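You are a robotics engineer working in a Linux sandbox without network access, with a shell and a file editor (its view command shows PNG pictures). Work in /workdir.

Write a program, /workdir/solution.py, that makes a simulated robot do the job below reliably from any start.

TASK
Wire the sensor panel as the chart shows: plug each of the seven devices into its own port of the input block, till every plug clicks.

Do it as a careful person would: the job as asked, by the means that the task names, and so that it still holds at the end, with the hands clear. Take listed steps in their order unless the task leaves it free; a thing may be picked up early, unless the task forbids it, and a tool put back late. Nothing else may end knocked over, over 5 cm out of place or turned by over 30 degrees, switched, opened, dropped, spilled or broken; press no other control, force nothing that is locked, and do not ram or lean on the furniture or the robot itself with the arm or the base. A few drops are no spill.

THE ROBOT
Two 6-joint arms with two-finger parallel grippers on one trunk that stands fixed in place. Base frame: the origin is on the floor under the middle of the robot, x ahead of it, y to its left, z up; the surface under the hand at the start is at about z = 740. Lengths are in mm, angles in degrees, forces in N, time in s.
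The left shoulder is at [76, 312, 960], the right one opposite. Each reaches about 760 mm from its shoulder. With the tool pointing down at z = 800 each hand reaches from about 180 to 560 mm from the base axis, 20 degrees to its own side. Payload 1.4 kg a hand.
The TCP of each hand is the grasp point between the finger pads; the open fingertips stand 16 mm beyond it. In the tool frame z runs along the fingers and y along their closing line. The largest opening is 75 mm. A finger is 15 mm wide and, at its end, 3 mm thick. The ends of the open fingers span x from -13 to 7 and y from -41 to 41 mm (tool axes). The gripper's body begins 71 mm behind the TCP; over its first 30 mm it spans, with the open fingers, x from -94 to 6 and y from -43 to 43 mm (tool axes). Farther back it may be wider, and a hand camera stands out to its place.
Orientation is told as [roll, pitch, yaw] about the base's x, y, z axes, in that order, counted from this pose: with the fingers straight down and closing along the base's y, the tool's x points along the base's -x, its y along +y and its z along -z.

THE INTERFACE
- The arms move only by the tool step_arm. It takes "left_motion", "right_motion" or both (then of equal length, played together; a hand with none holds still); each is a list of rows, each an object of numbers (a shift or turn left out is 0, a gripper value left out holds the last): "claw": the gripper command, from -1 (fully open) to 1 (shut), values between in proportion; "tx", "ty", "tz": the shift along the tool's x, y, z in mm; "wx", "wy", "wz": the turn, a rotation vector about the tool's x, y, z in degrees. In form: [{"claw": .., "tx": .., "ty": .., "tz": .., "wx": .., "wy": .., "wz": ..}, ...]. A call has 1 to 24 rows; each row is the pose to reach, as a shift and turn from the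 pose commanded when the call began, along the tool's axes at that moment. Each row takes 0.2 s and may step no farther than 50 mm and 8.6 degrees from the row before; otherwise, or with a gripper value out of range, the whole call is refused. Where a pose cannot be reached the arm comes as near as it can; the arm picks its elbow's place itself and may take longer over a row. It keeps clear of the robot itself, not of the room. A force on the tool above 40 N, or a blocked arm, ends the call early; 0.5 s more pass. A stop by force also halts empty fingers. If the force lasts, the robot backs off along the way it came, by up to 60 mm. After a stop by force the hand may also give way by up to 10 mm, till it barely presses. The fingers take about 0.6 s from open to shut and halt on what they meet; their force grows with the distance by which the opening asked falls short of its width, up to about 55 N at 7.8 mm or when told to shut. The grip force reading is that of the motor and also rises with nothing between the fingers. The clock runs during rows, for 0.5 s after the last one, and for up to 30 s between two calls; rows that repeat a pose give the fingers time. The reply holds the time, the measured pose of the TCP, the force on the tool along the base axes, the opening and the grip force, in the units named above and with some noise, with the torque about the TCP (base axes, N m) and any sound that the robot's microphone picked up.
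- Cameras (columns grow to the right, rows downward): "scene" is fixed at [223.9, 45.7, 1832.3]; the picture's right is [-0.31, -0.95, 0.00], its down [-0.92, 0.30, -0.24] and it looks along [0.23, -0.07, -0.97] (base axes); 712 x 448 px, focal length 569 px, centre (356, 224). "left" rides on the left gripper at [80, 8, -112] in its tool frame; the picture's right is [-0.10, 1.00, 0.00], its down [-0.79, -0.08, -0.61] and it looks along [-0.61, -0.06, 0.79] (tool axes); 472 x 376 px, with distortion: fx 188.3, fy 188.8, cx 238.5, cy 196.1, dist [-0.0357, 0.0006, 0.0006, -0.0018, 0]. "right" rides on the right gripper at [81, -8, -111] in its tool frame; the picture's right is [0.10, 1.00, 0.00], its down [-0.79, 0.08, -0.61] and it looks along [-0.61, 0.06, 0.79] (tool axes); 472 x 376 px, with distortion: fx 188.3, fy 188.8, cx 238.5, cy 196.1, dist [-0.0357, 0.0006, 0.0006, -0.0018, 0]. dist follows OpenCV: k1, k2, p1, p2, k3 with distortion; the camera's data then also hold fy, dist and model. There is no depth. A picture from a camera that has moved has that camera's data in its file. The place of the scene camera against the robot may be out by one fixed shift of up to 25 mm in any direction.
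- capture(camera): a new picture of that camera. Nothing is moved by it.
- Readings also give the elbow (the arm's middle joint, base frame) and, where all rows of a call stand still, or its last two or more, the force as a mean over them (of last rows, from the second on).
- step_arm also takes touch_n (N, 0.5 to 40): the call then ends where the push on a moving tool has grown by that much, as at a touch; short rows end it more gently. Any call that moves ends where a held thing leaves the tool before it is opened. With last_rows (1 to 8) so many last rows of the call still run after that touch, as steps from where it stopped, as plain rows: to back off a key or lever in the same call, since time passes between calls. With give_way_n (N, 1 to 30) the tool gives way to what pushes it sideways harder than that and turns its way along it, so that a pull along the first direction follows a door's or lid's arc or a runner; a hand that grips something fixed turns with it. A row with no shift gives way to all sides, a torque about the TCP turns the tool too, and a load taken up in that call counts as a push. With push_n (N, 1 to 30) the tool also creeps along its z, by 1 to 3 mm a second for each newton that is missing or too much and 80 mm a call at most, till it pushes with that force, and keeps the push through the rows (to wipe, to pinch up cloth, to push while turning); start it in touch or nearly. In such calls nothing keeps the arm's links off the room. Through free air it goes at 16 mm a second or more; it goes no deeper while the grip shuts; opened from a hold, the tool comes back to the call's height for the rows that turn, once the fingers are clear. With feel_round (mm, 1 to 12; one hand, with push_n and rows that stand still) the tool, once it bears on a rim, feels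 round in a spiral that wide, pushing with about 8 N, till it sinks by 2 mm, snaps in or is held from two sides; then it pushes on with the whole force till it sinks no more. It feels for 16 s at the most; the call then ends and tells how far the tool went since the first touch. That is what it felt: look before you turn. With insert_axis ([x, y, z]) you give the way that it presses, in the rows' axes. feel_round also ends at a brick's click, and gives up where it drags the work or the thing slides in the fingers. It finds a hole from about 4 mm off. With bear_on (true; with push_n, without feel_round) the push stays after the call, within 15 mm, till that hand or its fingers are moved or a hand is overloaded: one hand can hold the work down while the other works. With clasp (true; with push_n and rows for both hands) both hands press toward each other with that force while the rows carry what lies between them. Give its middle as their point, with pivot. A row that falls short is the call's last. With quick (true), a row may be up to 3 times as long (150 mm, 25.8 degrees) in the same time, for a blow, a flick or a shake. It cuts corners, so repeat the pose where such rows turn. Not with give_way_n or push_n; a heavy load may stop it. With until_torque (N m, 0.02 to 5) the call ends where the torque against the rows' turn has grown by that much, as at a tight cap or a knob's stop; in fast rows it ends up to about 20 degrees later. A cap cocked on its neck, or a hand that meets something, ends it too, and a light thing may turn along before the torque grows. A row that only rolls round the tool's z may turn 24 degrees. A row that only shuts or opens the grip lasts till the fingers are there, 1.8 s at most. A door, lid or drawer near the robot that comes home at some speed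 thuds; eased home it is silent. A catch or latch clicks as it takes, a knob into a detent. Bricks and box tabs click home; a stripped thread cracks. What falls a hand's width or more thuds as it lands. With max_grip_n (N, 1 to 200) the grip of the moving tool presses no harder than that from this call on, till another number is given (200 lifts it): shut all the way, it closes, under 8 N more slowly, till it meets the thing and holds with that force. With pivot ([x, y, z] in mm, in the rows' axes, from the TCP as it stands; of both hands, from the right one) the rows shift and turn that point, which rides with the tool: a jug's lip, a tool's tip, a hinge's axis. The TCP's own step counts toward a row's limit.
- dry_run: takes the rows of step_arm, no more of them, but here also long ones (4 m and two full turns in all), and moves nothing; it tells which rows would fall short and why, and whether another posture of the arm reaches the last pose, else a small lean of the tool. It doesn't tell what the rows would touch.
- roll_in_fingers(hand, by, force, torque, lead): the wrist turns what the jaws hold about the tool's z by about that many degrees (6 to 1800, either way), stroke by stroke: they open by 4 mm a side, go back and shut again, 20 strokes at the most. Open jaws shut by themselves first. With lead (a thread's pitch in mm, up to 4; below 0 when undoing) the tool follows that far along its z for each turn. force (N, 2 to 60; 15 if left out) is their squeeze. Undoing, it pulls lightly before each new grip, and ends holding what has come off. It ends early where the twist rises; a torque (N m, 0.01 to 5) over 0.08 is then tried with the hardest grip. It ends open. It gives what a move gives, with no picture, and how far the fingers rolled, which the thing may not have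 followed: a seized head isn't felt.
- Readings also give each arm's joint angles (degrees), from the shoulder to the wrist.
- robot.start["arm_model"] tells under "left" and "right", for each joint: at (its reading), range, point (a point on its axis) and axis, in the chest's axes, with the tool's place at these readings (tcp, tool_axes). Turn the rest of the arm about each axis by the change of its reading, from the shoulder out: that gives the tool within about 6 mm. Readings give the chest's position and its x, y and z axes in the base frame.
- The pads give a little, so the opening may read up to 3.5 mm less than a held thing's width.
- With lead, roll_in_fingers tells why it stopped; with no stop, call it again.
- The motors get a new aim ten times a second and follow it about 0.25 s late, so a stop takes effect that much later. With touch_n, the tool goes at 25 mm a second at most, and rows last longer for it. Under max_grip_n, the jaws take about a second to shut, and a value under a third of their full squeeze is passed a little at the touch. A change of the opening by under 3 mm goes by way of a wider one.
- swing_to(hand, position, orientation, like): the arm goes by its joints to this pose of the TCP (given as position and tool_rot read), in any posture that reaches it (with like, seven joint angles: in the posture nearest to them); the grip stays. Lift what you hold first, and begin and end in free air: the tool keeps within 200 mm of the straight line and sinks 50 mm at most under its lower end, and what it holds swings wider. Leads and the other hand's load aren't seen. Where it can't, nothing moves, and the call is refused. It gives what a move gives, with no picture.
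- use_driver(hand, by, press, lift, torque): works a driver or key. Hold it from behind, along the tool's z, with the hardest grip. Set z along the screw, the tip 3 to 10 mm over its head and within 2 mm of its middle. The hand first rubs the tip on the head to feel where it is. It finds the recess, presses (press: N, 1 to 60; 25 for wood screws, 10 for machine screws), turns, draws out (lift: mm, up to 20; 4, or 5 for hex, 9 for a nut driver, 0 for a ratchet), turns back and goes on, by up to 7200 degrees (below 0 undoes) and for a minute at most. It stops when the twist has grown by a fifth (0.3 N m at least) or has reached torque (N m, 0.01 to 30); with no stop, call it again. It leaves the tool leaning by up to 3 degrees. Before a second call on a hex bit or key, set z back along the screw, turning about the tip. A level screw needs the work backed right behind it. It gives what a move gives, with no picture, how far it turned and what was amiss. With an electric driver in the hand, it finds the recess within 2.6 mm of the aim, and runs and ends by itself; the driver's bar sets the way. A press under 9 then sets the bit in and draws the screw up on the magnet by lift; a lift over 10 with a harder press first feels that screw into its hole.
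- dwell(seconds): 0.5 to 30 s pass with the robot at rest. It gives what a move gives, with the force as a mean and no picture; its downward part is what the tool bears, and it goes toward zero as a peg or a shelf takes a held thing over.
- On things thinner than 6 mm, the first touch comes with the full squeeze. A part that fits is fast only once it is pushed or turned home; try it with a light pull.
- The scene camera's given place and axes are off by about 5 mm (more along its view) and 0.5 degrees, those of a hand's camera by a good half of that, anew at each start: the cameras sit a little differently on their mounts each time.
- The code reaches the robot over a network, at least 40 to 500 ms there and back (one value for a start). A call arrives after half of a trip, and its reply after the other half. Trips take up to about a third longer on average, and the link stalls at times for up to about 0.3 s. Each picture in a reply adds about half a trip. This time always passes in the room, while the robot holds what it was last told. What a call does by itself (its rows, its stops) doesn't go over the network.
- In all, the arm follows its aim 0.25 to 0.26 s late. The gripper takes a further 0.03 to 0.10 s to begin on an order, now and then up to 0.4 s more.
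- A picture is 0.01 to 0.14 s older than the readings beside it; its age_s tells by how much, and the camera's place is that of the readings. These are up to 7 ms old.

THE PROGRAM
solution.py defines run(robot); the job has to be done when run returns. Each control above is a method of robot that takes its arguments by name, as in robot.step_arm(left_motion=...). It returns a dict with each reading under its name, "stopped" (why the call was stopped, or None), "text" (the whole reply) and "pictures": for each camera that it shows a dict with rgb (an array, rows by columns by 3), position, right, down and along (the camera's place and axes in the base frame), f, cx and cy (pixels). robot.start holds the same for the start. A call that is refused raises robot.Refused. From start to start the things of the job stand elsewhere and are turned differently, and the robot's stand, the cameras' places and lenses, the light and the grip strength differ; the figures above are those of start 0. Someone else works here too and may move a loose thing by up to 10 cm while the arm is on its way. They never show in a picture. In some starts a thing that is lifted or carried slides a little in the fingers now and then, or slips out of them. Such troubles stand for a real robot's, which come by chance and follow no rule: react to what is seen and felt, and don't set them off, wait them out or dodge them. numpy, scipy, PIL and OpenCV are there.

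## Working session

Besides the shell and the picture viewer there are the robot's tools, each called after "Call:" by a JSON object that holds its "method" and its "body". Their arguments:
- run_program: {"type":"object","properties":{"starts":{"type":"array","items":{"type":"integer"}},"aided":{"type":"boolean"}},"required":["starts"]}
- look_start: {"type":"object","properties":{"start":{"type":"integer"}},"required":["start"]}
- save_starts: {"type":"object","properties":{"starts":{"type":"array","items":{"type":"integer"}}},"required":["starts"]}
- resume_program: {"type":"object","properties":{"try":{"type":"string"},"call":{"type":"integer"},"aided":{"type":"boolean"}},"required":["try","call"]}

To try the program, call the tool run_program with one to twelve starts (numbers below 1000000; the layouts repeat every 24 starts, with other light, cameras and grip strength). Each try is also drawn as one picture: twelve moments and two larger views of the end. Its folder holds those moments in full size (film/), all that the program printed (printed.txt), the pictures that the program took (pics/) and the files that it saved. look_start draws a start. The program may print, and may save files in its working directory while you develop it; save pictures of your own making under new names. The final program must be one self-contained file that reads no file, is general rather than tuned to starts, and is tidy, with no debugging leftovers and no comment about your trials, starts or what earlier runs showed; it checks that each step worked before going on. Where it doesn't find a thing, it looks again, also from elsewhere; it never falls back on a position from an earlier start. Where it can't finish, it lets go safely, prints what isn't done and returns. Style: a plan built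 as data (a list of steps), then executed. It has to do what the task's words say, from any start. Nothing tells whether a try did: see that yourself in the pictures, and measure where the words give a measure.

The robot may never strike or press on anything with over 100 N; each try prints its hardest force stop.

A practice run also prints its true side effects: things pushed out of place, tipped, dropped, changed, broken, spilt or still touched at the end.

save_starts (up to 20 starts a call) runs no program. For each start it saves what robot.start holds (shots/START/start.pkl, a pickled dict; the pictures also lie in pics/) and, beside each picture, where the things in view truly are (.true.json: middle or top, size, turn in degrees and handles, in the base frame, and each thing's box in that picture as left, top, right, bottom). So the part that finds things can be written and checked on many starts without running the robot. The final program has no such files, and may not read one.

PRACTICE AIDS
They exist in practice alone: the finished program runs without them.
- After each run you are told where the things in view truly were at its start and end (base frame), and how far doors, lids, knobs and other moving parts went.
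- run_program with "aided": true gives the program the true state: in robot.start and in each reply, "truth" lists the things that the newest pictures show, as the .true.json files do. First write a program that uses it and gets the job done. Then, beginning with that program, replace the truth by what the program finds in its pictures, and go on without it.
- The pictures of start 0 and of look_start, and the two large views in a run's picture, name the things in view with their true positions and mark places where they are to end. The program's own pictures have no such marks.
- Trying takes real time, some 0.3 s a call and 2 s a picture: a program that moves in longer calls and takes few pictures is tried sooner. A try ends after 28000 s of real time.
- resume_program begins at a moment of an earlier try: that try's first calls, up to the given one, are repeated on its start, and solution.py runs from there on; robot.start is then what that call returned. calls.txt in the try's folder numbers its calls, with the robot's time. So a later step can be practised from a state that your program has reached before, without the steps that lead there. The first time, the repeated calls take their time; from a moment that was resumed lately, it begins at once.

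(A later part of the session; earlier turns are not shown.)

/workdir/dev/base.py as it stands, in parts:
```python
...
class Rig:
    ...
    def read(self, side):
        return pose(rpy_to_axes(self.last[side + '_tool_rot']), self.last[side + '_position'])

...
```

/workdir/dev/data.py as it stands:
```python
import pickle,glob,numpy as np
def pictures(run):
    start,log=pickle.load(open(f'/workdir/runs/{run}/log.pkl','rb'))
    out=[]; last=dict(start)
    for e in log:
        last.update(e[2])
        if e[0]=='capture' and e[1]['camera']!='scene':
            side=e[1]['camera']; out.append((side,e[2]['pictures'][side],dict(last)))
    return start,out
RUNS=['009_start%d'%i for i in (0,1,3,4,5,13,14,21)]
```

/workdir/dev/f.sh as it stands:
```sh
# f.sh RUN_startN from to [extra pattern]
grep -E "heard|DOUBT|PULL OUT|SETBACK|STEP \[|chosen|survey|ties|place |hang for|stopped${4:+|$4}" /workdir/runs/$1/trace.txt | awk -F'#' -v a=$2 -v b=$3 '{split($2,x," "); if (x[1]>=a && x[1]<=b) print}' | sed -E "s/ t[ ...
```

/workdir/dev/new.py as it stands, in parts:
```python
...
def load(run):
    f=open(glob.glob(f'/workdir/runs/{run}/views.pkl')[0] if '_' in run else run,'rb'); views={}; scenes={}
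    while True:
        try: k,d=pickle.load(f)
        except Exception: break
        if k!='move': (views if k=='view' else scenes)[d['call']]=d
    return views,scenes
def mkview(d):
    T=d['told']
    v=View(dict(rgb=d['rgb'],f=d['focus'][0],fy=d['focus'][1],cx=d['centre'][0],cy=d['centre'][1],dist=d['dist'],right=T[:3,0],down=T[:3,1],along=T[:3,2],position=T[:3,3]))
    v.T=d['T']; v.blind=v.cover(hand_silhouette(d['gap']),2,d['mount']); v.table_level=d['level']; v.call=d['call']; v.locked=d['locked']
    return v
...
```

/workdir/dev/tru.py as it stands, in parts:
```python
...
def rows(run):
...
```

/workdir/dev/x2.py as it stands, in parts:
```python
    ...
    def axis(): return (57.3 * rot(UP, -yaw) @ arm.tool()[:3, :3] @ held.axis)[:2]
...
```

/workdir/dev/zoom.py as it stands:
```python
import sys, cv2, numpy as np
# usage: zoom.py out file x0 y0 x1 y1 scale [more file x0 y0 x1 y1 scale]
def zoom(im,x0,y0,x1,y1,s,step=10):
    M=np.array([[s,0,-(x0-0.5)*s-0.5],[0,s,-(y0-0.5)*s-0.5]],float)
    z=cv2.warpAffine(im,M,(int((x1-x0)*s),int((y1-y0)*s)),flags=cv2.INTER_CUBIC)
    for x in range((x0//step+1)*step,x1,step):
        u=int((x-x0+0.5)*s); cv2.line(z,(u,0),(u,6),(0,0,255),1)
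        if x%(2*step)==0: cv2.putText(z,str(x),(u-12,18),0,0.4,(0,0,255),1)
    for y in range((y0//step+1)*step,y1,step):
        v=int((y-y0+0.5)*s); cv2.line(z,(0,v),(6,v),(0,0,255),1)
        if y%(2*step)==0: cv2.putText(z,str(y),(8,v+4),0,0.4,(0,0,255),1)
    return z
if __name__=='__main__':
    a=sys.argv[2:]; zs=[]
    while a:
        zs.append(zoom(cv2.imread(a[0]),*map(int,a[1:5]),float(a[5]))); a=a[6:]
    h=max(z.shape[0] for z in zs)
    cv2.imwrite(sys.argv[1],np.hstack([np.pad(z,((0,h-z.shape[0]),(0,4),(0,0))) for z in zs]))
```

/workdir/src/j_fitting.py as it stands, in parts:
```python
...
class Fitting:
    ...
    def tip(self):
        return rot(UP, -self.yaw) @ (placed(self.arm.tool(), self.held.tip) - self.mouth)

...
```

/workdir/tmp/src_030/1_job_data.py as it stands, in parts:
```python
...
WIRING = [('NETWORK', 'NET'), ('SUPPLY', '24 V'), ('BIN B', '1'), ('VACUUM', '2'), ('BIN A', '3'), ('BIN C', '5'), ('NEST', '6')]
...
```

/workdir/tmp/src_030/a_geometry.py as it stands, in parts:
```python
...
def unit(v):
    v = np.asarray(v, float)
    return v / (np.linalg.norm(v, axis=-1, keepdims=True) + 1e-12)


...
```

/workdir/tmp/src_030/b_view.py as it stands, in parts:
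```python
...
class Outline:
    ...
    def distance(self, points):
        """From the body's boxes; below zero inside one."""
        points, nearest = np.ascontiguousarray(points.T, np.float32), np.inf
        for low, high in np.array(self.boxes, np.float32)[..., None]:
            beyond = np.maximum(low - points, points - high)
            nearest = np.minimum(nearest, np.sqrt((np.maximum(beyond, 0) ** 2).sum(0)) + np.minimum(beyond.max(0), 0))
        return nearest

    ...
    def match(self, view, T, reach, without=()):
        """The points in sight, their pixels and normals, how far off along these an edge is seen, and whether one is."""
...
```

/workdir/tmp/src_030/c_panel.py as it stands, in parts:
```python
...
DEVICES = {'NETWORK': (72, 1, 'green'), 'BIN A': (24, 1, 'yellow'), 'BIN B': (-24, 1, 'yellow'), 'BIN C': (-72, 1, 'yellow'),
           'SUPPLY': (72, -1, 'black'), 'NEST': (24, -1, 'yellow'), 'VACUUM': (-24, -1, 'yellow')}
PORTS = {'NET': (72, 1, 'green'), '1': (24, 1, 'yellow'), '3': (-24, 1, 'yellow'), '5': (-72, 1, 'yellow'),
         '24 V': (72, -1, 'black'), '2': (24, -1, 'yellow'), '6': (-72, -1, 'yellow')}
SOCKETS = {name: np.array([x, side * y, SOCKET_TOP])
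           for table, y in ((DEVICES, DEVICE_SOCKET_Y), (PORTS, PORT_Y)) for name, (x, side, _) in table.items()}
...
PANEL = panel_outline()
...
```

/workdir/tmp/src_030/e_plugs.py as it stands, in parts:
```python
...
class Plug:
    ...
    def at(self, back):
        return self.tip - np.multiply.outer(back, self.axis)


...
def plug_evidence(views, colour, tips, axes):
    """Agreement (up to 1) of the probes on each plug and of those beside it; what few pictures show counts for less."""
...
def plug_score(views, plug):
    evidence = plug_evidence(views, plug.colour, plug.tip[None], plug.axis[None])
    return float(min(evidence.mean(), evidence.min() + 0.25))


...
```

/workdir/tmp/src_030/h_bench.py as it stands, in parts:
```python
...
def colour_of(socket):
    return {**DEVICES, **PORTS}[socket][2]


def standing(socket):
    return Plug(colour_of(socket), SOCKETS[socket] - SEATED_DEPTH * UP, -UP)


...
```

```bash
cd /workdir && g(){ awk -F'#' -v a=$2 -v b=$3 '{split($2,x," "); if (x[1]>=a && x[1]<=b) print}' runs/$1/trace.txt | sed -E "s/ t[0-9]+ c[0-9]+ +/ /; s/call step_arm//; s/'//g; s/, /,/g; s/ +/ /g; s/sag .* q / q /" | cut -c1-250; }; g 031_start28 305 318; echo; g 031_start28 401 430 | grep -v look
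```

```text
#305 look right share 0.62 surprise [-0.3 -0.54 -0.47 0.11 -0.01 -0.04]
#305 hold gap 14.3 slide -0.4 score 0.39 tip [30.2 0. 27.1]
#306 follow 1 miss [ 0.3 0.42 0.04 -0.44 0.55 0.55] way [-1. 1. 1. -1. -1. -1.]  q [ 4. 6. 165. -52. 77. -11.] F [0.7,0.9,5.2]
#307 look right share 0.61 surprise [-0.51 0.31 -0.18 0.06 -0.02 0.16]
#307 settle [-0.2 0.5 1.8]
#307 before yaw 20.0 give 0.0 tip [-7.2 0.5 7.8]
#308 follow 0 miss [-0.12 0.13 0.02 0.2 0.12 -0.16] way [ 1. 1. 1. -1. 1. 1.]  q [ 4. 10. 166. -56. 77. -10.] F [1.1,-0.1,5.6]
#309 follow 0 miss [ 0.18 -0.44 -0.68 0.3 0.29 -0.44] way [ 1. 1. -1. 1. 1. 1.]  q [ 5. 12. 164. -55. 78. -9.] F [-8.9,-4.0,6.2]
#310 look right share 0.60 surprise [-0.7 -0.18 -0.15 0.03 0.01 0.03]
#310 lowered tip [ 0.1 0.1 -5.2] rim -0.4
#310 lean 59 surprise 0
#311 pressed 1 False F [1.6,1.5,11.4] tip [ -3.1 1.7 -10. ] False
#312 right F [-0.9,0.7,3.3] gap 14.3 [heard: snap]
#312 pressed 1 True F [-0.9,0.7,3.3] tip [ -1.9 1.9 -13.9] True
#314 line unreachable
#314 route cost 4.2 length 3.0
#315 right F [-0.2,-3.0,-3.2] gap 14.2 [heard: pop]
#315 follow 1 miss [ 0.3 -0.5 -0.3 1.4 0.6 0.5] way [0. 0. 0. 0. 0. 0.]  q [ 11. -34. 140. 36. 88. -6.] F [-0.2,-3.0,-3.2]
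#316 look right share 0.64 surprise [-0.3 0.13 -0.01 0.04 0.14 -0.03]
#317 follow 1 miss [-0.17 -0.29 0.29 -0.39 -0.21 -0.47] way [-1. 1. -1. 1. 1. -1.]  q [-15. 24. 86. 64. 77. -77.] F [-8.6,4.2,-3.8]
#318 look right share 0.70 surprise [ 0.04 0.52 0.06 0.03 -0.01 0.06]
#318 route cost 1.8 length 0.8

#401 follow 0 miss [-0.02 -0.79 -0.44 0.54 -0.31 0.2 ] way [ 1. -1. -1. 1. 1. -1.]  q [ 5. 1. 163. -43. 78. -10.] F [-0.8,-1.6,-6.5]
#402 follow 1 miss [-0.07 0.36 -0.13 -0.25 -0.52 -0.08] way [-1. 1. 1. -1. -1. 0.]  q [ 5. 5. 165. -50. 78. -10.] F [0.5,0.2,5.0]
#403 settle [-0.77 -0.46 0.31]
#403 before yaw 20.0 give 0.0 tip [-8.8 0.7 6.3]
#404 follow 0 miss [ 0.28 0.03 -0.38 0.65 0.68 0.4 ] way [-1. 1. 1. -1. -1. -1.]  q [ 4. 8. 166. -54. 77. -11.] F [-2.4,0.2,9.4]
#406 follow 0 miss [ 0.2 0.4 -1.1 -0.7 0.1 -0.5] way [ 1. 1. -1. 1. 1. 1.]  q [ 5. 10. 164. -52. 79. -9.] F [-12.5,-5.3,10.5]
#407 lowered tip [-4.3 3.5 -6. ] rim -1.1
#408 follow 0 miss [ 0.2 -0.5 -1.1 -0.9 -0.1 0.3] way [-1. -1. 1. -1. -1. -1.]  q [ 4. 10. 168. -56. 78. -10.] F [2.5,1.9,2.1]
#409 back test [-4.3 3.5 -6. ] [-26.3 6.7 -17.1]
#410 pulled 3 [-16.3 10.8 -22.2]
#411 pulled 10 [-15.3 12.2 -23.9]
#412 pulled 16 [-14.7 13.4 -23.5]
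#413 pulled 22 [-13. 14. -21.9]
#414 pulled 28 [ -9.7 17.3 -17.9]
#416 follow 1 miss [-0.07 -0.54 0.18 -0.54 0.34 0.45] way [ 0. -1. -1. 1. 1. -1.]  q [ 4. 6. 164. -49. 77. -11.] F [0.0,0.2,-8.3]
#417 settle [-2.4 0.3 -3.7]
#418 follow 1 miss [0.17 0.19 0.16 0.21 0.19 0.07] way [ 0. -1. 0. -1. 0. 1.]  q [ 4. 6. 164. -50. 77. -11.] F [3.6,0.1,-4.3]
#418 settle [ 1.8 -1.7 1.9]
#419 follow 1 miss [ 0.03 0.18 -0.45 -0.84 -0.07 -0.1 ] way [1. 1. 1. 1. 1. 1.]  q [ 4. 6. 165. -49. 77. -10.] F [1.6,-1.3,-0.7]
#419 before yaw 20.0 give 0.0 tip [-9.5 -0.7 2.6]
#420 follow 0 miss [ 0. 0.36 -0.12 -0.32 0.15 0.13] way [ 0. 1. -0. -1. -1. -1.]  q [ 4. 9. 165. -53. 77. -11.] F [-3.2,-1.0,4.7]
#421 follow 0 miss [ 0.2 0.1 -1.3 0.1 -0. -0.4] way [ 1. 1. -1. 1. 1. 1.]  q [ 5. 11. 164. -53. 78. -10.] F [-13.8,-4.6,11.7]
#422 lowered tip [-3.3 -0.5 -6.4] rim -1.7
#423 follow 0 miss [-0.18 -0.09 -0.93 -0.39 -0.41 0.08] way [-1. -1. 1. -1. -1. -1.]  q [ 4. 10. 168. -56. 77. -11.] F [3.0,1.6,-0.2]
#424 back test [-3.3 -0.5 -6.4] [-21.1 2.4 -13.2]
#425 pulled 3 [ -7.8 -0.2 -10.1]
#426 pulled 10 [-6.8 1.2 -7.9]
#427 pulled 16 [ 40.2 -12.6 44.5]
#428 follow 0 miss [ 0.07 -0.26 0.04 -0.2 -0.18 -0.38] way [ 1. -1. -1. 1. 1. 1.]  q [ 5. 1. 162. -42. 78. -10.] F [0.1,-1.5,-6.6]
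#429 pulled 3 [10.6 -1.2 34.8]
#430 follow 0 miss [ 0.16 -0.25 -0.07 0.04 -0.25 -0.12] way [ 1. -1. -1. 1. 1. -1.]  q [ 4. 1. 162. -42. 78. -10.] F [-0.4,-2.1,-6.1]
#430 SETBACK VACUUM the plug does not go in
#430 place [ -3. -328. 8.] 130 4.2
```

```bash
cd /workdir && grep -h -A3 "back test" runs/031*/trace.txt | grep -E "back test|pulled 3|lean " | sed -E "s/ t[0-9]+ c[0-9]+ +/ /; s/ +/ /g" | cut -c1-100; g(){ awk -F'#' -v a=$2 -v b=$3 '{split($2,x," "); if (x[1]>=a && x[1]<=b) print}' runs/$1/trace.txt | sed -E "s/ t[0-9]+ c[0-9]+ +/ /; s/call step_arm//; s/'//g; s/, /,/g; s/ +/ /g; s/sag .* q / q /" | cut -c1-200; }; g 031_start30 71 350 | grep -vE "look|follow|settle|route|yaws|refit|choices|pulled|before|ties"
```

```text
#348 back test [-2.2 0. -3.2] [-2.5 0.2 -3.5]
#350 lean 58 surprise -4
#477 back test [-3.6 -0.2 -6.2] [-9.2 -0.1 -5.2]
#478 pulled 3 [-6.5 2.1 -3.9]
#498 back test [-4. 0.3 -6.1] [-9. 0.6 -5.4]
#499 pulled 3 [-6.3 1.2 -3.3]
#509 back test [-4. 0.3 -6.1] [-8.8 0.6 -5.5]
#511 lean 65 surprise -10
#575 back test [-2.2 0.5 -4.4] [-8.5 0.6 -0.6]
#576 pulled 3 [ 2.8 1.3 14.6]
#53 back test [-3.1 0. -4. ] [-3.8 0.2 -3. ]
#55 lean 58 surprise -6
#92 back test [-2. 0.6 -4.1] [-2.4 0.9 -5.2]
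#94 lean 59 surprise -4
#232 back test [-2.5 0.6 -5. ] [-3.2 0.8 -2.2]
#234 lean 58 surprise -4
#270 back test [-2.4 0.6 -4.6] [-3.8 0.4 -2.8]
#272 lean 72 surprise -5
#409 back test [-4.3 3.5 -6. ] [-26.3 6.7 -17.1]
#410 pulled 3 [-16.3 10.8 -22.2]
#424 back test [-3.3 -0.5 -6.4] [-21.1 2.4 -13.2]
#425 pulled 3 [ -7.8 -0.2 -10.1]
#596 back test [-3.2 -0.3 -3.3] [-3.2 0.2 -4.7]
#598 lean 58 surprise -5
#677 back test [-2.9 -0.2 -5.9] [-5.7 -1. -1.4]
#679 lean 56 surprise -9
#56 back test [-2.6 0.8 -5.2] [-5.5 0.7 -3.9]
#58 lean 67 surprise -7
#257 back test [-2.6 1.6 -3.3] [-17.5 2.2 -12. ]
#258 pulled 3 [-9.6 1.1 -9.5]
#527 back test [-2.2 0.2 -4.2] [-2.4 0.3 -4.3]
#529 lean 59 surprise -4
#59 back test [-2.2 -0.6 -5.3] [-4.2 0.9 -2.6]
#61 lean 59 surprise -6
#416 back test [-2.1 0.2 -2.3] [-2.8 0.2 -2.1]
#418 lean 59 surprise -4
#55 back test [-3. 0.5 -4.8] [-3.7 0.6 -3.6]
#57 lean 59 surprise -5
#168 back test [-2.1 -0.1 -5.5] [-2.4 0.8 -3.6]
#170 lean 59 surprise -4
#398 back test [-2.8 0.8 -3.7] [-3.3 0.8 -4.3]
#400 lean 61 surprise -5
#436 back test [-2.7 0. -2.5] [-2.9 0.1 -3.8]
#438 lean 51 surprise -4
#58 back test [-2.8 0. -4.7] [-2.8 -0.3 -4.6]
#60 lean 58 surprise -5
#199 back test [-3.1 0.2 -8.6] [-5.3 -0.4 -6.4]
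#201 lean 70 surprise -8
#486 back test [-3.6 -0.1 -5.2] [-3.2 -0.3 -5.5]
#488 lean 56 surprise -4
#522 back test [-2. -0.1 -5.3] [-5.2 -0.9 -0.5]
#524 lean 58 surprise -8
#151 back test [-2.3 -0.3 -4.2] [-2.1 -0.6 -4.6]
#153 lean 58 surprise -3
#665 back test [-2.4 0.2 -3.9] [-2.7 -0.2 -5.4]
#667 lean 59 surprise -4
#421 back test [-3. 0.5 -3.4] [-3.1 0.9 -4.6]
#423 lean 58 surprise -5
#460 back test [-2.5 0.7 -6.7] [-6.5 1.2 -1.4]
#462 lean 64 surprise -8
#504 back test [-2.7 0. -5.5] [-6.1 0.6 -0.5]
#506 lean 54 surprise -10
#71 survey [(0,g,0.69,-62,261,16,154,-17),(1,y,0.72,25,261,8,-95,0),(2,y,0.79,-81,225,8,-86,0),(3,y,0.8,-141,212,8,-82,0),(4,y,0.73,-6,263,8,-91,0),(5,y,0.78,-182,206,8,-82,0),(6,y,0.56,-45,247,8,-93,
#71 === STEP [NET]
#71 chosen [60. -8. 0. 32.]
#77 at grip,tool off [-0.23 0.03 -0.78] tips 5.2
#77 held back 35.6 deep 5.5 side 1.2 lean 60 score 0.68
#80 hold gap 14.5 slide 0.9 score 0.37 tip [34.4 0. 24.5]
#83 hold gap 14.5 slide -0.2 score 0.31 tip [34.2 0. 24.4]
#91 lowered tip [-6.3 0.5 -5.4] rim -0.2
#101 lowered tip [-5.9 0.5 -5.2] rim -1.2
#112 lowered tip [-5.7 0.6 -4.9] rim 0.5
#121 lowered tip [ 4.8 -1.3 -0.2] rim 2.5
#125 SETBACK NET the plug does not go in
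#125 place [-14. 287. 8.] 147 32.1
#141 survey [(0,g,0.68,3,290,15,173,-20),(1,y,0.8,-81,218,8,-80,0),(2,y,0.68,-3,248,8,-93,0),(3,y,0.75,-34,218,8,-79,0),(4,y,0.64,21,253,8,-99,0),(5,y,0.78,-182,205,8,-82,0),(6,y,0.79,-141,212,8,-82,0
#141 === STEP [NET]
#141 chosen [57. 8. 0. 32.]
#147 at grip,tool off [-2.6 0.9 -4.4] tips 1.1
#147 held back 28.3 deep 6.3 side -1.2 lean 57 score 0.49
#150 hold gap 14.3 slide 0.2 score 0.25 tip [27.2 0. 21.4]
#153 hold gap 14.2 slide -0.3 score 0.21 tip [26.8 -0. 21.2]
#161 lowered tip [ 5.8 0.8 -0.1] rim 1.5
#171 lowered tip [ 5.4 0.6 -1. ] rim 0.7
#179 lowered tip [ 5. 0.7 -0.5] rim 1.5
#186 lowered tip [ 4.3 -1.5 1.8] rim 1.5
#190 SETBACK NET the plug does not go in
#190 place [-45. 266. 8.] 159 19.2
#206 survey [(0,g,0.7,-48,249,14,-166,-15),(1,y,0.79,-81,218,8,-80,0),(2,y,0.79,-182,205,8,-80,0),(3,y,0.79,-141,212,8,-82,0),(4,y,0.58,-3,238,8,-90,0),(5,y,0.54,19,236,8,-102,0)] {(2,3): 0.78,(3,2): 
#206 === STEP [NET]
#206 chosen [57. 0. 0. 32.]
#212 at grip,tool off [-4.8 -0.9 0.6] tips 6.1
#212 held back 30.3 deep 2.8 side -0.2 lean 56 score 0.56
#215 hold gap 15.4 slide 2.0 score 0.37 tip [28.3 0. 26.9]
#218 hold gap 14.0 slide -1.5 score 0.32 tip [27.1 0. 26. ]
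#218 SETBACK NET the plug has moved in the fingers
#218 place [-59. 253. 8.] 165 17.4
#234 survey [(0,g,0.71,-48,241,8,-169,0),(1,y,0.78,-84,218,8,-78,0),(2,y,0.8,-141,212,8,-82,0),(3,y,0.78,-182,205,8,-82,0),(4,y,0.51,-3,238,8,-92,0),(5,y,0.64,-26,219,8,-79,0),(6,y,0.63,19,236,8,-101,
#234 === STEP [NET]
#234 chosen [120. 0. 0. 32. 34.]
#240 at grip,tool off [-0.3 0.6 -2.1] tips 0.1
#240 held back 33.8 deep 2.4 side -0.7 lean 120 score 0.71
#243 hold gap 14.4 slide 9.6 score 0.26 tip [ 36.5 0. -12.7]
#243 SETBACK NET the grip is not fit for a socket
#243 place [-14. 287. 8.] 147 25.9
#259 survey [(0,g,0.68,-6,279,12,161,-8),(1,y,0.8,-85,218,8,-78,0),(2,y,0.79,-141,212,8,-81,0),(3,y,0.78,-182,205,8,-81,0),(4,y,0.62,-26,218,8,-77,0),(5,y,0.55,-6,232,8,-88,0),(6,y,0.61,20,230,8,-100,
#259 DOUBT {NETWORK} empty []
#259 === STEP [NETWORK]
#259 PULL OUT NETWORK
#264 at grip,tool off [0.7 1.6 1.8] tips 52.0
#264 held back 35.8 deep -0.5 side -1.8 lean 55 score 0.0
#268 left F [-1.0,-0.8,-2.1] gap 14.1 [heard: pop]
#270 hold gap 14.1 slide 16.0 score 0.24 tip [41.9 -0. 41.3]
#270 hang for [-45. 266. 8.] 17.2 radius 250.0 give 0 [ -8. -32. 120. 37. 73. -13.]
#274 hold gap 14.1 slide 13.6 score 0.23 tip [40. -0. 40.]
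#282 lowered tip [ 0. 0.4 -2.4] rim 3.2
#282 lean 55 surprise 0
#283 left F [-0.7,0.4,13.2] gap 14.1 [heard: snap]
#283 pressed 1 False F [-0.7,0.4,13.2] tip [ -1.3 1.6 -14.4] True
#297 survey [(0,g,0.75,-90,218,18,85,-27),(1,y,0.79,-141,212,8,-81,0),(2,y,0.73,-27,218,8,-75,0),(3,y,0.78,-182,205,8,-81,0),(4,y,0.67,-68,218,8,-82,0),(5,y,0.54,34,224,8,-93,0),(6,y,0.51,14,219,8,-94
#297 === STEP [NET]
#297 chosen [50. 0. 0. 24.]
#303 at grip,tool off [-0.7 2.6 2.4] tips 13.2
#303 held back 39.5 deep -0.9 side 4.1 lean 49 score 0.46
#306 hold gap 14.0 slide -0.4 score 0.39 tip [28.7 0. 37.5]
#309 hold gap 14.0 slide 0.0 score 0.4 tip [28.7 0. 37.5]
#317 lowered tip [ 4.6 -0.9 -1.3] rim 0.4
#327 lowered tip [ 4.5 -0.6 -0.8] rim 0.6
#335 lowered tip [ 4.1 -0.4 -0.6] rim 1.2
#345 lowered tip [ 3.5 -0.1 -1. ] rim 1.0
#349 SETBACK NET the plug does not go in
#349 place [-30. 277. 8.] 153 8.6
```

```bash
cd /workdir && cat src/c_panel.py src/b_view.py
```

```text
# ---------------------------------------------------------------- the panel
# Panel frame: origin on the table under the panel's middle, x away from the robot, y to the left.

PLATE, BLOCK = (104.6, 184.5), (95.2, 51.5)        # half sizes
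DEVICE_HALF_WIDTH, DEVICE_FROM, DEVICE_TO = 14.9, 113.0, 181.5
PLATE_TOP = 8.3
BOX_TOP, SOCKET_TOP = PLATE_TOP + 22.0, PLATE_TOP + 27.6
DEVICE_SOCKET_Y, PORT_Y = 127.9, 21.0
BORE = {'yellow': 4.2, 'green': 5.05, 'black': 5.9}
DEVICES = {'NETWORK': (72, 1, 'green'), 'BIN A': (24, 1, 'yellow'), 'BIN B': (-24, 1, 'yellow'), 'BIN C': (-72, 1, 'yellow'),
           'SUPPLY': (72, -1, 'black'), 'NEST': (24, -1, 'yellow'), 'VACUUM': (-24, -1, 'yellow')}
PORTS = {'NET': (72, 1, 'green'), '1': (24, 1, 'yellow'), '3': (-24, 1, 'yellow'), '5': (-72, 1, 'yellow'),
         '24 V': (72, -1, 'black'), '2': (24, -1, 'yellow'), '6': (-72, -1, 'yellow')}
SOCKETS = {name: np.array([x, side * y, SOCKET_TOP])
           for table, y in ((DEVICES, DEVICE_SOCKET_Y), (PORTS, PORT_Y)) for name, (x, side, _) in table.items()}
CAP = np.array([-24, -PORT_Y, PLATE_TOP + 32.7])


def device_box(name):
    x, side, _ = DEVICES[name]
    near, far = sorted([side * DEVICE_FROM, side * DEVICE_TO])
    return np.array([x - DEVICE_HALF_WIDTH, near, PLATE_TOP]), np.array([x + DEVICE_HALF_WIDTH, far, BOX_TOP])


def panel_outline():
    outline = Outline()
    outline.add_box([-PLATE[0], -PLATE[1], 0], [*PLATE, PLATE_TOP], 'yellow', 1, 5)
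    outline.add_box([-BLOCK[0], -BLOCK[1], PLATE_TOP], [*BLOCK, BOX_TOP], 'light', 0, 5)
    for name, (x, side, colour) in DEVICES.items():
        channel, sign = ('light', -1) if colour == 'black' else (colour, 1)
        outline.add_box(*device_box(name), channel, sign, 4)
        for edge, y in itertools.product((-1, 1), np.linspace(145, 177, 8)):
            outline.add([x + 8.3 * edge, side * y, BOX_TOP + 0.2], [0, 1, 0], [edge, 0, 0], channel, -sign)
    for name, (_, _, colour) in {**DEVICES, **PORTS}.items():
        outline.add_dark_disc(SOCKETS[name], BORE[colour], name)
    outline.add_dark_disc(CAP, 9.1)
    for x, y in itertools.product((-96, 96), (-90, 90)):
        outline.add_dark_disc(np.array([x, y, PLATE_TOP]), 3.35)
    return outline.finish()


PANEL = panel_outline()


def panel_pattern(points):
    """Weights of table, yellow and green at these points of the panel's plan."""
    x, y = points[..., 0], points[..., 1]
    beyond = np.maximum(np.abs(x) - PLATE[0], np.abs(y) - PLATE[1])
    weights = np.stack([np.where(beyond < 0, -1.0, 0.5 * (beyond < 25)), -1.0 * (beyond < 0), 0.0 * x], -1)
    for name, (_, _, colour) in DEVICES.items():
        low, high = device_box(name)
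        if colour != 'black':
            weights[(x > low[0]) & (x < high[0]) & (y > low[1]) & (y < high[1]), 1 if colour == 'yellow' else 2] = 3.0
    return weights.astype(np.float32)


def find_panel(view, table_z):
    """Searches a whole picture for the panel. Gives the camera's pose in the panel frame, share and information."""
    cell, eye = 4.0, view.told[:3, 3]
    xs, ys = eye[0] + np.arange(-500, 501, cell), eye[1] + np.arange(-600, 601, cell)
    uv = view.project(grid(xs, ys, [table_z + 0.7 * BOX_TOP]).reshape(len(xs), len(ys), 3), view.told)
    yellow, green = sample(view.channel['yellow'], uv), sample(view.channel['green'], uv)
    plan = np.dstack([ramp(-yellow, 0.08, 0.16), ramp(yellow, 0.25, 0.45), ramp(green, 0.3, 0.5) * (yellow > -0.1)])
    plan = (plan * view.shows(uv)[..., None]).astype(np.float32)
    span = np.arange(-232, 233, cell)
    cells = grid(span, span, [0]).reshape(len(span), len(span), 3)
    guesses = []
    for turn in range(-32, 33, 4):
        score = cv2.matchTemplate(plan, panel_pattern(cells @ rot(UP, turn)), cv2.TM_CCORR)
        i, j = np.unravel_index(score.argmax(), score.shape)
        guesses.append((score[i, j], turn, xs[i] - span[0], ys[j] - span[0]))
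    _, turn, x, y = max(guesses)
    return lock_on_panel(view, inv(pose(rot(UP, turn), [x, y, table_z])) @ view.told)


def lock_on_panel(view, T, without=()):
    """Fits the panel's outline from a rough pose, starting again from poses near it until the fit is clear."""
    random = np.random.default_rng(0)
    in_sight = PANEL.point[view.shows(view.project(PANEL.point, T))]
    middle = pose(np.eye(3), in_sight.mean(0) if len(in_sight) else np.zeros(3))
    best = (T, 0.0, np.zeros((6, 6)))
    for attempt in range(16):
        jolt = random.normal(size=6) * [5, 5, 8, 0.05, 0.05, 0.03] * (attempt > 0)
        guess = nudged(middle, jolt) @ inv(middle) @ (best[0] if attempt % 2 else T)
        fit = PANEL.track(view, guess, [12, 12, 10, 8, 8, 6, 6, 5, 4, 3, 2, 2], (20, 0.08), without)
        best = max(best, fit, key=lambda fit: fit[1])
        if best[1] > 0.7:
            break
    return best


# ---------------------------------------------------------------- pictures

def sample(image, uv):
    flat = uv.reshape(-1, 2).astype(np.float32)
    n = len(flat)
    flat = np.concatenate([flat, np.zeros((1024 - n % 1024, 2), np.float32)]).reshape(-1, 1024, 2)
    out = cv2.remap(image, flat, None, cv2.INTER_LINEAR, borderMode=cv2.BORDER_REPLICATE)
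    return out.reshape((-1,) + image.shape[2:])[:n].reshape(uv.shape[:-1] + image.shape[2:])


class View:
    """A picture and the pose T of its camera (camera axes: right, down, along)."""

    def __init__(self, picture):
        self.rgb = np.asarray(picture['rgb'])[:, :, :3].astype(np.float32)
        self.height, self.width = self.rgb.shape[:2]
        self.focus = np.array([picture['f'], picture.get('fy', picture['f'])])
        self.centre = np.array([picture['cx'], picture['cy']])
        self.distortion = [float(k) for k in picture.get('dist', [0] * 5)]
        self.told = pose(squared_up([picture['right'], picture['down'], picture['along']]), picture['position'])
        self.T = self.told
        self.blind = np.zeros((self.height, self.width), bool)
        r, g, b = np.moveaxis(self.rgb, 2, 0)
        total = r + g + b + 40
        self.channel = {'light': 0.5 * np.log(total), 'yellow': (r + g - 2 * b) / total, 'green': 3 * (g - r) / total}
        table = self.channel['yellow'] < -0.09
        self.table_level = float(np.median(b[table])) if table.sum() > 3000 else None
        self.table_tone = float(np.percentile(self.channel['yellow'][table], 30)) if table.sum() > 3000 else -0.2
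        self.tints = {}

    def project(self, points, T=None):
        T = self.T if T is None else T
        Q = (np.asarray(points, float) - T[:3, 3]) @ T[:3, :3]
        z = np.maximum(Q[..., 2], 1e-3)
        x, y = np.clip(Q[..., 0] / z, -2.5, 2.5), np.clip(Q[..., 1] / z, -2.5, 2.5)
        k1, k2, p1, p2, _ = self.distortion
        r2 = np.minimum(x * x + y * y, 6.0)
        g = 1 + k1 * r2 + k2 * r2 * r2
        x, y = x * g + 2 * p1 * x * y + p2 * (r2 + 2 * x * x), y * g + p1 * (r2 + 2 * y * y) + 2 * p2 * x * y
        return np.stack([x, y], -1) * self.focus + self.centre

    def shows(self, uv):
        u, v = np.round(uv[..., 0]).astype(int), np.round(uv[..., 1]).astype(int)
        inside = (u >= 2) & (u < self.width - 2) & (v >= 2) & (v < self.height - 2)
        return inside & ~self.blind[np.clip(v, 0, self.height - 1), np.clip(u, 0, self.width - 1)]

    def cover(self, bodies, grow, T=None):
        """Mask of the convex bodies (each a set of points), grown by so many pixels."""
        T = self.T if T is None else T
        mask = np.zeros(self.blind.shape, np.uint8)
        for body in bodies:
            uv = self.project(body[(body - T[:3, 3]) @ T[:3, 2] > 5], T)
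            if len(uv) > 2:
                cv2.fillConvexPoly(mask, cv2.convexHull(np.round(uv).astype(np.int32)), 1)
        return cv2.dilate(mask, cv2.getStructuringElement(cv2.MORPH_ELLIPSE, (2 * grow + 1,) * 2)) > 0


class Outline:
    """Points on the edges of a known body; a camera's pose is found by laying them on a picture's edges."""

    def __init__(self):
        self.rows, self.boxes = [], []

    def add(self, point, along, out, channel, sign, faces=(UP, -UP), part=''):
        """`sign` is 1 where the channel is higher inside the body, -1 where it is lower, 0 where either may be."""
        self.rows.append((point, along, out, *faces, channel, sign, part))

    def add_box(self, low, high, channel, sign, spacing):
        low, high, eye = np.array(low, float), np.array(high, float), np.eye(3)
        self.boxes.append((low, high))
        for i, sj, sk in itertools.product(range(3), (-1, 1), (-1, 1)):
            face_j, face_k = sj * eye[(i + 1) % 3], sk * eye[(i + 2) % 3]
            count = round((high[i] - low[i]) / spacing)
            for step in range(1, count):
                point = (low + high) / 2 + (high - low) * ((step / count - 0.5) * eye[i] + (face_j + face_k) / 2)
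                self.add(point, eye[i], face_j + face_k, channel, sign, (face_j, face_k))

    def add_dark_disc(self, centre, radius, part=''):
        for out in heading(np.arange(0, 360, 30)):
            self.add(centre + radius * out, np.cross(UP, out), out, 'light', -1, part=part)

    def finish(self):
        (self.point, self.along, self.out, self.face1, self.face2,
         self.channel, self.sign, self.part) = (np.array(column) for column in zip(*self.rows))
        return self

    def distance(self, points):
        """From the body's boxes; below zero inside one."""
        points, nearest = np.ascontiguousarray(points.T, np.float32), np.inf
        for low, high in np.array(self.boxes, np.float32)[..., None]:
            beyond = np.maximum(low - points, points - high)
            nearest = np.minimum(nearest, np.sqrt((np.maximum(beyond, 0) ** 2).sum(0)) + np.minimum(beyond.max(0), 0))
        return nearest

    def hides(self, eye, points):
        points, hidden = np.ascontiguousarray(points.T, np.float32), False
        per_mm = 1 / (eye[:, None].astype(np.float32) - points + np.float32(1e-4))
        for low, high in np.array(self.boxes, np.float32)[..., None]:
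            a, b = (low + 0.3 - points) * per_mm, (high - 0.3 - points) * per_mm
            hidden = hidden | (np.maximum(np.minimum(a, b).max(0), 0) < np.minimum(np.maximum(a, b).min(0), 1))
        return hidden

    def match(self, view, T, reach, without=()):
        """The points in sight, their pixels and normals, how far off along these an edge is seen, and whether one is."""
        ray = unit(T[:3, 3] - self.point)
        f1, f2 = (ray * self.face1).sum(1), (ray * self.face2).sum(1)
        use = np.where(self.sign == 0, np.maximum(f1, f2) > 0.05, (f1 * f2 < 0) & (np.maximum(f1, f2) > 0.2))
        uv = view.project(self.point, T)
        use &= view.shows(uv) & (ray @ T[:3, 2] < -0.3) & ~np.isin(self.part, list(without))
        use[use] = ~self.hides(T[:3, 3], self.point[use])
        index, uv = np.flatnonzero(use), uv[use]
        normal = unit(view.project(self.point[index] + 0.5 * self.along[index], T) - uv)[:, ::-1] * [1, -1]
        normal *= np.sign(((view.project(self.point[index] + 0.5 * self.out[index], T) - uv) * normal).sum(1))[:, None]
        steps = np.arange(-reach - 1.5, reach + 1.6, 0.5)
        spots = uv[:, None] + normal[:, None] * steps[:, None]
        profile = np.zeros(spots.shape[:2], np.float32)
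        for name, image in view.channel.items():
            rows = self.channel[index] == name
            profile[rows] = sample(image, spots[rows])
        drop, sign = profile[:, :-4] - profile[:, 4:], self.sign[index][:, None]
        drop = np.where(sign == 0, np.abs(drop), drop * sign)
        middle = drop[:, 1:-1]
        peak = (middle >= drop[:, :-2]) & (middle > drop[:, 2:]) & (middle > 0.045)
        score = peak * np.sqrt(np.abs(middle)) * (1 - 0.5 * (steps[3:-3] / reach) ** 2)
        i, k = np.arange(len(index)), score.argmax(1)
        a, b, c = drop[i, k], drop[i, k + 1], drop[i, k + 2]
        offset = steps[k + 3] + 0.25 * (a - c) / np.minimum(a - 2 * b + c, -1e-6)
        return index, uv, normal, offset, (score[i, k] > 0) & view.shows(spots[i, k + 3])

    def track(self, view, T, reaches, spread, without=()):
        """The fitted camera pose, the share of edge points that it explains, and its information matrix."""
        start, prior = T, np.repeat(spread, 3) ** -2.0
        for reach in reaches:
            index, uv, normal, offset, found = self.match(view, T, reach, without)
            if found.sum() < 25:
                return start, 0.0, np.zeros((6, 6))
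            points, seen, normal = self.point[index[found]], (uv + normal * offset[:, None])[found], normal[found]
            now = view.project(points, T)
            error = ((seen - now) * normal).sum(1)
            J = np.stack([((view.project(points, nudged(T, d)) - now) * normal).sum(1) for d in np.eye(6) * 1e-4], 1) * 1e4
            moved, step = difference(start, T), np.zeros(6)
            for _ in range(4):
                weight = 0.5 / (1 + ((error - J @ step) / max(0.4, 0.25 * reach)) ** 2) ** 2
                information = J.T @ (J * weight[:, None])
                step = np.linalg.solve(information + np.diag(prior), J.T @ (weight * error) - prior * moved)
            T = nudged(T, step)
        return T, float((np.abs(error - J @ step) < 0.8).sum() / len(index)), information
```

```bash
cd /workdir && cat > tmp/s1.py <<'EOF'
exec(open('/workdir/dev/new.py').read())
for run in sys.argv[1:]:
    views,scenes=load(run); print('==',run)
    for c,sc in scenes.items():
        vs=[mkview(views[k]) for k in sc['views']]; sg=1 if sc['side']=='left' else -1
        mine=[s for s in sc['plugged'] if SOCKETS[s][1]*sg>0]
        if len(mine)>2: print(c,len(vs),' '.join(f"{s}:{plug_score(vs,standing(s)):.2f}" for s in mine))
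EOF
python3 tmp/s1.py 031_start24 031_start34
```

```text
== 031_start24
249 5 NETWORK:0.52 NET:0.60 BIN B:0.57
324 5 SUPPLY:0.49 24 V:0.45 VACUUM:0.65
364 4 NETWORK:0.52 NET:0.32 BIN B:0.57 1:0.62
407 5 NETWORK:0.48 NET:0.27 BIN B:0.58 1:0.61 BIN A:0.44
431 5 NETWORK:0.43 NET:0.51 BIN B:0.59 1:0.53 BIN A:0.31
455 10 NETWORK:0.56 NET:0.53 BIN B:0.56 1:0.49 BIN A:0.19
468 5 NETWORK:0.44 NET:0.50 BIN B:0.59 1:0.51 BIN A:0.31
498 4 NETWORK:0.45 NET:0.59 BIN B:0.60 1:-0.43
547 5 NETWORK:0.29 NET:0.58 BIN B:0.64 1:-0.59 BIN A:0.47
580 4 NETWORK:0.29 NET:0.58 BIN B:0.51 1:-0.34 BIN A:0.21 3:0.58
619 5 NETWORK:0.15 NET:0.57 BIN B:0.51 1:-0.33 BIN A:0.10 3:0.61 BIN C:0.41
658 4 SUPPLY:0.60 24 V:0.36 VACUUM:0.60 2:0.57
726 4 SUPPLY:0.61 24 V:0.41 VACUUM:0.61 2:0.56
793 4 SUPPLY:0.56 24 V:0.41 VACUUM:0.63 2:0.56
837 5 SUPPLY:0.57 24 V:0.50 VACUUM:0.63 2:0.53 NEST:0.49
874 5 NETWORK:0.14 NET:0.57 BIN B:0.51 1:-0.36 BIN A:0.14 3:0.52 BIN C:0.40 5:0.60
== 031_start34
237 4 NETWORK:0.21 NET:0.56 BIN B:0.56
312 5 SUPPLY:0.56 24 V:0.61 VACUUM:0.61
348 3 NETWORK:0.49 NET:0.28 BIN B:0.54 1:0.42
388 4 NETWORK:0.43 NET:0.29 BIN B:0.55 1:0.45 BIN A:0.50
420 3 NETWORK:0.49 NET:0.06 BIN B:0.54 1:0.32 BIN A:0.55 3:0.55
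434 3 NETWORK:0.51 NET:0.06 BIN B:0.54 1:0.35 BIN A:0.54 3:0.54
467 4 NETWORK:0.50 NET:0.05 BIN B:0.55 1:0.42 BIN A:0.44 3:0.57 BIN C:0.57
491 4 NETWORK:0.25 NET:0.37 BIN B:0.54 1:-0.12 BIN A:0.42 3:0.54 BIN C:0.56
524 4 NETWORK:0.24 NET:0.36 BIN B:0.52 1:-0.10 BIN A:0.37 3:0.55 BIN C:0.49
576 4 NETWORK:0.35 NET:0.38 BIN B:0.41 1:-0.11 BIN A:0.52 3:0.56 BIN C:0.50
588 4 NETWORK:0.40 NET:0.34 BIN B:0.36 1:-0.11 BIN A:0.51 3:0.55 BIN C:0.49
621 4 SUPPLY:0.55 24 V:0.69 VACUUM:0.61 2:0.37
643 4 SUPPLY:0.59 24 V:0.65 VACUUM:0.60 2:0.37
682 5 SUPPLY:0.41 24 V:0.67 VACUUM:0.60 2:0.42 NEST:0.42
```

```bash
cd /workdir && cat > tmp/s2.py <<'EOF'
exec(open('/workdir/dev/new.py').read())
cv2.setNumThreads(1)
out=[]
for d in sorted(glob.glob('/workdir/runs/031*')):
    run=d.split('/')[-1]; views,scenes=load(run)
    for c,sc in scenes.items():
        vs=[mkview(views[k]) for k in sc['views']]; sg=1 if sc['side']=='left' else -1
        for s in SOCKETS:
            if SOCKETS[s][1]*sg<0: continue
            p=standing(s); there=s in sc['plugged']
            if (run,s)==('031_start24','1') and c>477 or (run,s)==('031_start34','1') and c>477 or (run,s)==('031_start28','VACUUM') and c<371: there=False
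            ev=plug_evidence(vs,p.colour,p.tip[None],p.axis[None])[0]
            per=[plug_evidence([v],p.colour,p.tip[None],p.axis[None])[0] for v in vs]
            out.append((run[-2:],c,s,there,ev,per,len(sc['plugged'])))
pickle.dump(out,open('/workdir/tmp/s2.pkl','wb'))
for col in('yellow','green','black'):
  for kind in (DEVICES,PORTS):
    for there in(True,False):
        E=np.array([o[4] for o in out if o[3]==there and colour_of(o[2])==col and o[2] in kind])
        print(col,'dev' if kind is DEVICES else 'port',there,len(E),'on',np.percentile(E[:,0],[0,2,10,50,90,98,100]),'score',np.percentile(np.minimum(E.mean(1),E.min(1)+.25),[0,2,10,50,90,98,100]))
EOF
time python3 tmp/s2.py
```

```text
yellow dev True 231 on [0.43 0.49 0.57 0.68 0.77 0.82 0.84] score [0.1  0.22 0.36 0.54 0.62 0.65 0.7 ]
yellow dev False 372 on [-0.92 -0.92 -0.9  -0.86 -0.75 -0.53 -0.32] score [-0.67 -0.67 -0.65 -0.61 -0.5  -0.28 -0.07]
yellow port True 145 on [0.43 0.46 0.54 0.67 0.77 0.81 0.85] score [0.22 0.3  0.35 0.52 0.61 0.66 0.69]
yellow port False 458 on [-0.95 -0.93 -0.92 -0.85 -0.69 -0.49 -0.35] score [-0.7  -0.68 -0.67 -0.6  -0.44 -0.24 -0.1 ]
green dev True 123 on [-0.21 -0.11  0.05  0.37  0.54  0.63  0.65] score [0.04 0.14 0.3  0.48 0.56 0.61 0.66]
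green dev False 14 on [-0.89 -0.89 -0.88 -0.87 -0.83 -0.82 -0.82] score [-0.64 -0.64 -0.63 -0.62 -0.58 -0.57 -0.57]
green port True 101 on [-0.43 -0.27 -0.18  0.09  0.44  0.52  0.54] score [-0.18 -0.02  0.07  0.34  0.57  0.59  0.61]
green port False 36 on [-0.91 -0.9  -0.9  -0.87 -0.84 -0.82 -0.81] score [-0.66 -0.65 -0.65 -0.62 -0.59 -0.57 -0.56]
black dev True 79 on [-0.03  0.05  0.29  0.51  0.66  0.71  0.74] score [0.22 0.3  0.49 0.63 0.73 0.76 0.77]
black dev False 17 on [-0.88 -0.88 -0.88 -0.87 -0.86 -0.85 -0.85] score [-0.63 -0.63 -0.63 -0.62 -0.61 -0.6  -0.6 ]
black port True 65 on [-0.15 -0.13  0.01  0.33  0.56  0.66  0.71] score [0.1  0.12 0.26 0.57 0.71 0.76 0.77]
black port False 31 on [-0.91 -0.91 -0.9  -0.87 -0.85 -0.85 -0.85] score [-0.66 -0.66 -0.65 -0.62 -0.6  -0.6  -0.6 ]
real	0m45.005s
user	0m39.592s
sys	0m1.939s
```

```bash
cd /workdir && cat > tmp/f1.py <<'EOF'
exec(open('/workdir/dev/new.py').read())
import re,ast
cases=[]
for d in sorted(glob.glob('/workdir/runs/031*')+glob.glob('/workdir/runs/029*')):
    run=d.split('/')[-1]; views,scenes=load(run); del views
    L=open(d+'/trace.txt').read().split('\n'); plan=None; by=[]; last=None
    for i,l in enumerate(L):
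        m=re.match(r'#(\d+) t\d+ c\d+ (.*)',l)
        if not m: continue
        c,t=int(m.group(1)),m.group(2)
        if t.startswith(('hang for','place')):
            plan=[float(x) for x in re.findall(r'-?\d+\.',t)[:2]]
            if t.startswith('hang'): by=[Plug(*p) for p in last['plugs']]
        s=re.match(r'survey (\[.*?\]) (\{.*\})',t)
        if s: last=scenes[c]; links=ast.literal_eval(s.group(2))
        if t.startswith('ties'):
            plugged=last['plugged']; sg=1 if last['side']=='left' else -1
            pair=[p for p in WIRING if (p[0] in plugged)!=(p[1] in plugged) and SOCKETS[p[0]][1]*sg>0]
            if not pair: continue
            pair=pair[-1]; mate=pair[0] if pair[0] in plugged else pair[1]
            P=[Plug(*p,cb) for p,cb in zip(last['plugs'],last['cables'])]
            cases.append(dict(run=run,call=c,mate=mate,plugs=P,links=links,plan=plan,by=by,plugged=plugged))
pickle.dump([{**c,'plugs':[vars(p) for p in c['plugs']],'by':[vars(p) for p in c['by']]} for c in cases],open('/workdir/tmp/f1.pkl','wb')); print(len(cases))
EOF
python3 tmp/f1.py; cat > tmp/f2.py <<'EOF'
exec(open('/workdir/dev/new.py').read())
cases=pickle.load(open('/workdir/tmp/f1.pkl','rb')); D=[]
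for c in cases:
    P=[Plug(**p) for p in c['plugs']]; by=[Plug(**p) for p in c['by']]; links=c['links']; mate=c['mate']
    idx=[i for i,p in enumerate(P) if p.colour==colour_of(mate) and (p.score>0.5 or PANEL.distance(p.at(np.array([30.0])))[0]>12 and p.at(30)[2]<22)]
    mut=lambda a,b:(links.get((a,b),0)+links.get((b,a),0))/2
    tail=standing(mate).at(54); rows=[]
    for i in idx:
        p=P[i]
        if np.linalg.norm(p.at(54)-tail)>295: continue
        loss=max([0]+[max(mut(i,j),0)-0.7*max([0]+[mut(j,k) for k in idx if k not in(i,j)]) for j in idx if j!=i])
        unm=any(np.linalg.norm(p.at(30)-o.at(30))<10 and p.axis@o.axis>0.9 for o in by)
        dc=cdist([tail],p.cable).min(); dp=np.linalg.norm(p.at(33)[:2]-c['plan'])
        out=unit((p.at(33)-tail)*[1,1,0])@p.axis
        tie=max(links.get((i,mate),0),links.get((mate,i),0))*0.7-0.7*loss+(p.score-0.7)-dc/300-0.6*unm-dp/300+0.2*out
        rows.append((round(tie,2),p.at(33).round().astype(int).tolist(),f's{p.score:.2f} m{mut(i,mate):.1f} loss{loss:.1f} dc{dc:.0f} u{int(unm)} dp{dp:.0f} o{out:.1f}'))
    rows.sort(reverse=True)
    if rows: D.append(float(rows[0][2].split('dp')[1].split()[0]))
    if not rows or rows[0][0]<-0.25 or len(rows)>1 and rows[0][0]-rows[1][0]<0.55: print(c['run'][2:],c['call'],mate,*rows[:2])
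print(np.percentile(D,[10,50,90,97]))
EOF
python3 tmp/f2.py | sed "s/'//g; s/, /,/g"
```

```text
236
9_start1 551 BIN C (np.float64(-0.29),[-68,222,15],s0.77 m0.0 loss0.0 dc51 u0 dp92 o0.6)
9_start1 566 BIN C (np.float64(-0.32),[-67,221,14],s0.77 m0.0 loss0.0 dc51 u0 dp92 o0.4)
9_start10 627 BIN A (np.float64(-0.59),[-14,276,11],s0.64 m0.0 loss0.2 dc115 u0 dp49 o1.0) (np.float64(-1.13),[-6,310,8],s0.72 m0.0 loss0.3 dc110 u1 dp60 o1.0)
9_start10 647 BIN A (np.float64(-0.28),[-14,276,11],s0.64 m0.0 loss0.0 dc77 u0 dp49 o1.0) (np.float64(-1.36),[-6,309,8],s0.71 m0.0 loss0.6 dc113 u1 dp60 o1.0)
9_start11 626 BIN A (np.float64(-0.72),[17,227,9],s0.64 m0.0 loss0.2 dc24 u0 dp126 o0.0) (np.float64(-1.28),[48,185,18],s0.62 m0.0 loss0.2 dc7 u1 dp170 o0.9)
9_start11 643 BIN A (np.float64(-0.57),[16,227,10],s0.65 m0.0 loss0.0 dc34 u0 dp126 o0.0) (np.float64(-1.12),[49,184,18],s0.63 m0.0 loss0.0 dc15 u1 dp170 o0.8)
9_start11 664 BIN A (np.float64(-0.62),[17,227,10],s0.64 m0.0 loss0.0 dc43 u0 dp126 o0.0) (np.float64(-1.13),[48,185,18],s0.62 m0.0 loss0.0 dc16 u1 dp170 o0.8)
9_start11 685 BIN A (np.float64(-0.59),[16,228,10],s0.64 m0.0 loss0.0 dc37 u0 dp126 o0.0) (np.float64(-1.12),[48,185,18],s0.62 m0.0 loss0.0 dc13 u1 dp169 o0.8)
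9_start11 707 BIN A (np.float64(-0.53),[17,227,10],s0.64 m0.0 loss0.0 dc17 u0 dp126 o0.0) (np.float64(-1.13),[48,185,18],s0.61 m0.0 loss0.0 dc13 u1 dp170 o0.8)
9_start11 728 BIN A (np.float64(-0.61),[16,228,10],s0.63 m0.0 loss0.0 dc40 u0 dp126 o0.0) (np.float64(-1.13),[48,185,18],s0.61 m0.0 loss0.0 dc14 u1 dp170 o0.8)
9_start11 749 BIN A (np.float64(-0.75),[17,227,10],s0.64 m0.0 loss0.2 dc44 u0 dp126 o0.0) (np.float64(-1.26),[48,185,18],s0.62 m0.0 loss0.2 dc14 u1 dp170 o0.8)
9_start11 770 BIN A (np.float64(-0.61),[17,227,9],s0.64 m0.0 loss0.0 dc40 u0 dp126 o0.0) (np.float64(-1.13),[49,184,18],s0.61 m0.0 loss0.0 dc16 u1 dp170 o0.9)
9_start20 365 SUPPLY (np.float64(-0.32),[32,-279,12],s0.67 m0.0 loss0.0 dc121 u0 dp26 o1.0)
9_start20 404 SUPPLY (np.float64(-0.85),[32,-278,13],s0.67 m0.0 loss0.0 dc117 u0 dp187 o1.0)
9_start22 440 BIN A (np.float64(-0.35),[56,277,8],s0.70 m0.0 loss0.0 dc67 u0 dp87 o0.8) (np.float64(-1.66),[-121,-41,8],s0.65 m0.0 loss0.0 dc174 u0 dp356 o0.8)
9_start4 643 NEST (np.float64(-0.4),[-10,-218,8],s0.75 m0.0 loss0.0 dc34 u0 dp90 o-0.2)
9_start8 136 NETWORK
9_start8 149 NETWORK
9_start8 162 NETWORK
9_start8 175 NETWORK
9_start8 188 NETWORK
9_start8 201 NETWORK
9_start8 214 NETWORK
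9_start9 454 BIN A (np.float64(-0.74),[135,170,8],s0.60 m0.0 loss0.0 dc31 u0 dp198 o0.6) (np.float64(-2.1),[-135,304,8],s0.78 m0.0 loss0.2 dc260 u1 dp127 o-0.6)
1_start24 431 BIN A (np.float64(-0.49),[0,294,9],s0.73 m0.0 loss0.0 dc138 u0 dp80 o1.0) (np.float64(-0.74),[-55,294,8],s0.77 m0.0 loss0.6 dc136 u0 dp29 o0.8)
1_start24 455 BIN A (np.float64(-0.44),[0,294,9],s0.79 m0.0 loss0.0 dc139 u0 dp80 o1.0) (np.float64(-0.68),[-55,294,8],s0.83 m0.0 loss0.6 dc136 u0 dp29 o0.8)
1_start28 694 BIN C (np.float64(-0.26),[-77,264,8],s0.77 m0.0 loss0.0 dc97 u0 dp50 o0.8)
1_start29 326 BIN B (np.float64(-0.35),[-41,219,8],s0.74 m0.0 loss0.0 dc79 u0 dp88 o0.9) (np.float64(-1.53),[0,218,8],s0.62 m0.0 loss0.7 dc130 u0 dp104 o-0.8)
1_start30 206 NETWORK (np.float64(-0.43),[-48,249,14],s0.70 m0.0 loss0.0 dc142 u0 dp17 o0.5)
1_start30 297 NETWORK (np.float64(-0.55),[-90,218,18],s0.75 m0.0 loss0.0 dc136 u0 dp66 o0.4)
1_start34 576 BIN C (np.float64(-0.33),[-114,262,8],s0.79 m0.0 loss0.0 dc97 u0 dp41 o0.2) (np.float64(-1.13),[17,214,15],s0.36 m0.0 loss0.0 dc90 u0 dp165 o0.3)
1_start34 588 BIN C (np.float64(-0.32),[-114,262,8],s0.82 m0.0 loss0.0 dc101 u0 dp41 o0.2) (np.float64(-1.12),[17,214,16],s0.37 m0.0 loss0.0 dc91 u0 dp165 o0.3)
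[ 13.  35.  68. 126.]
```

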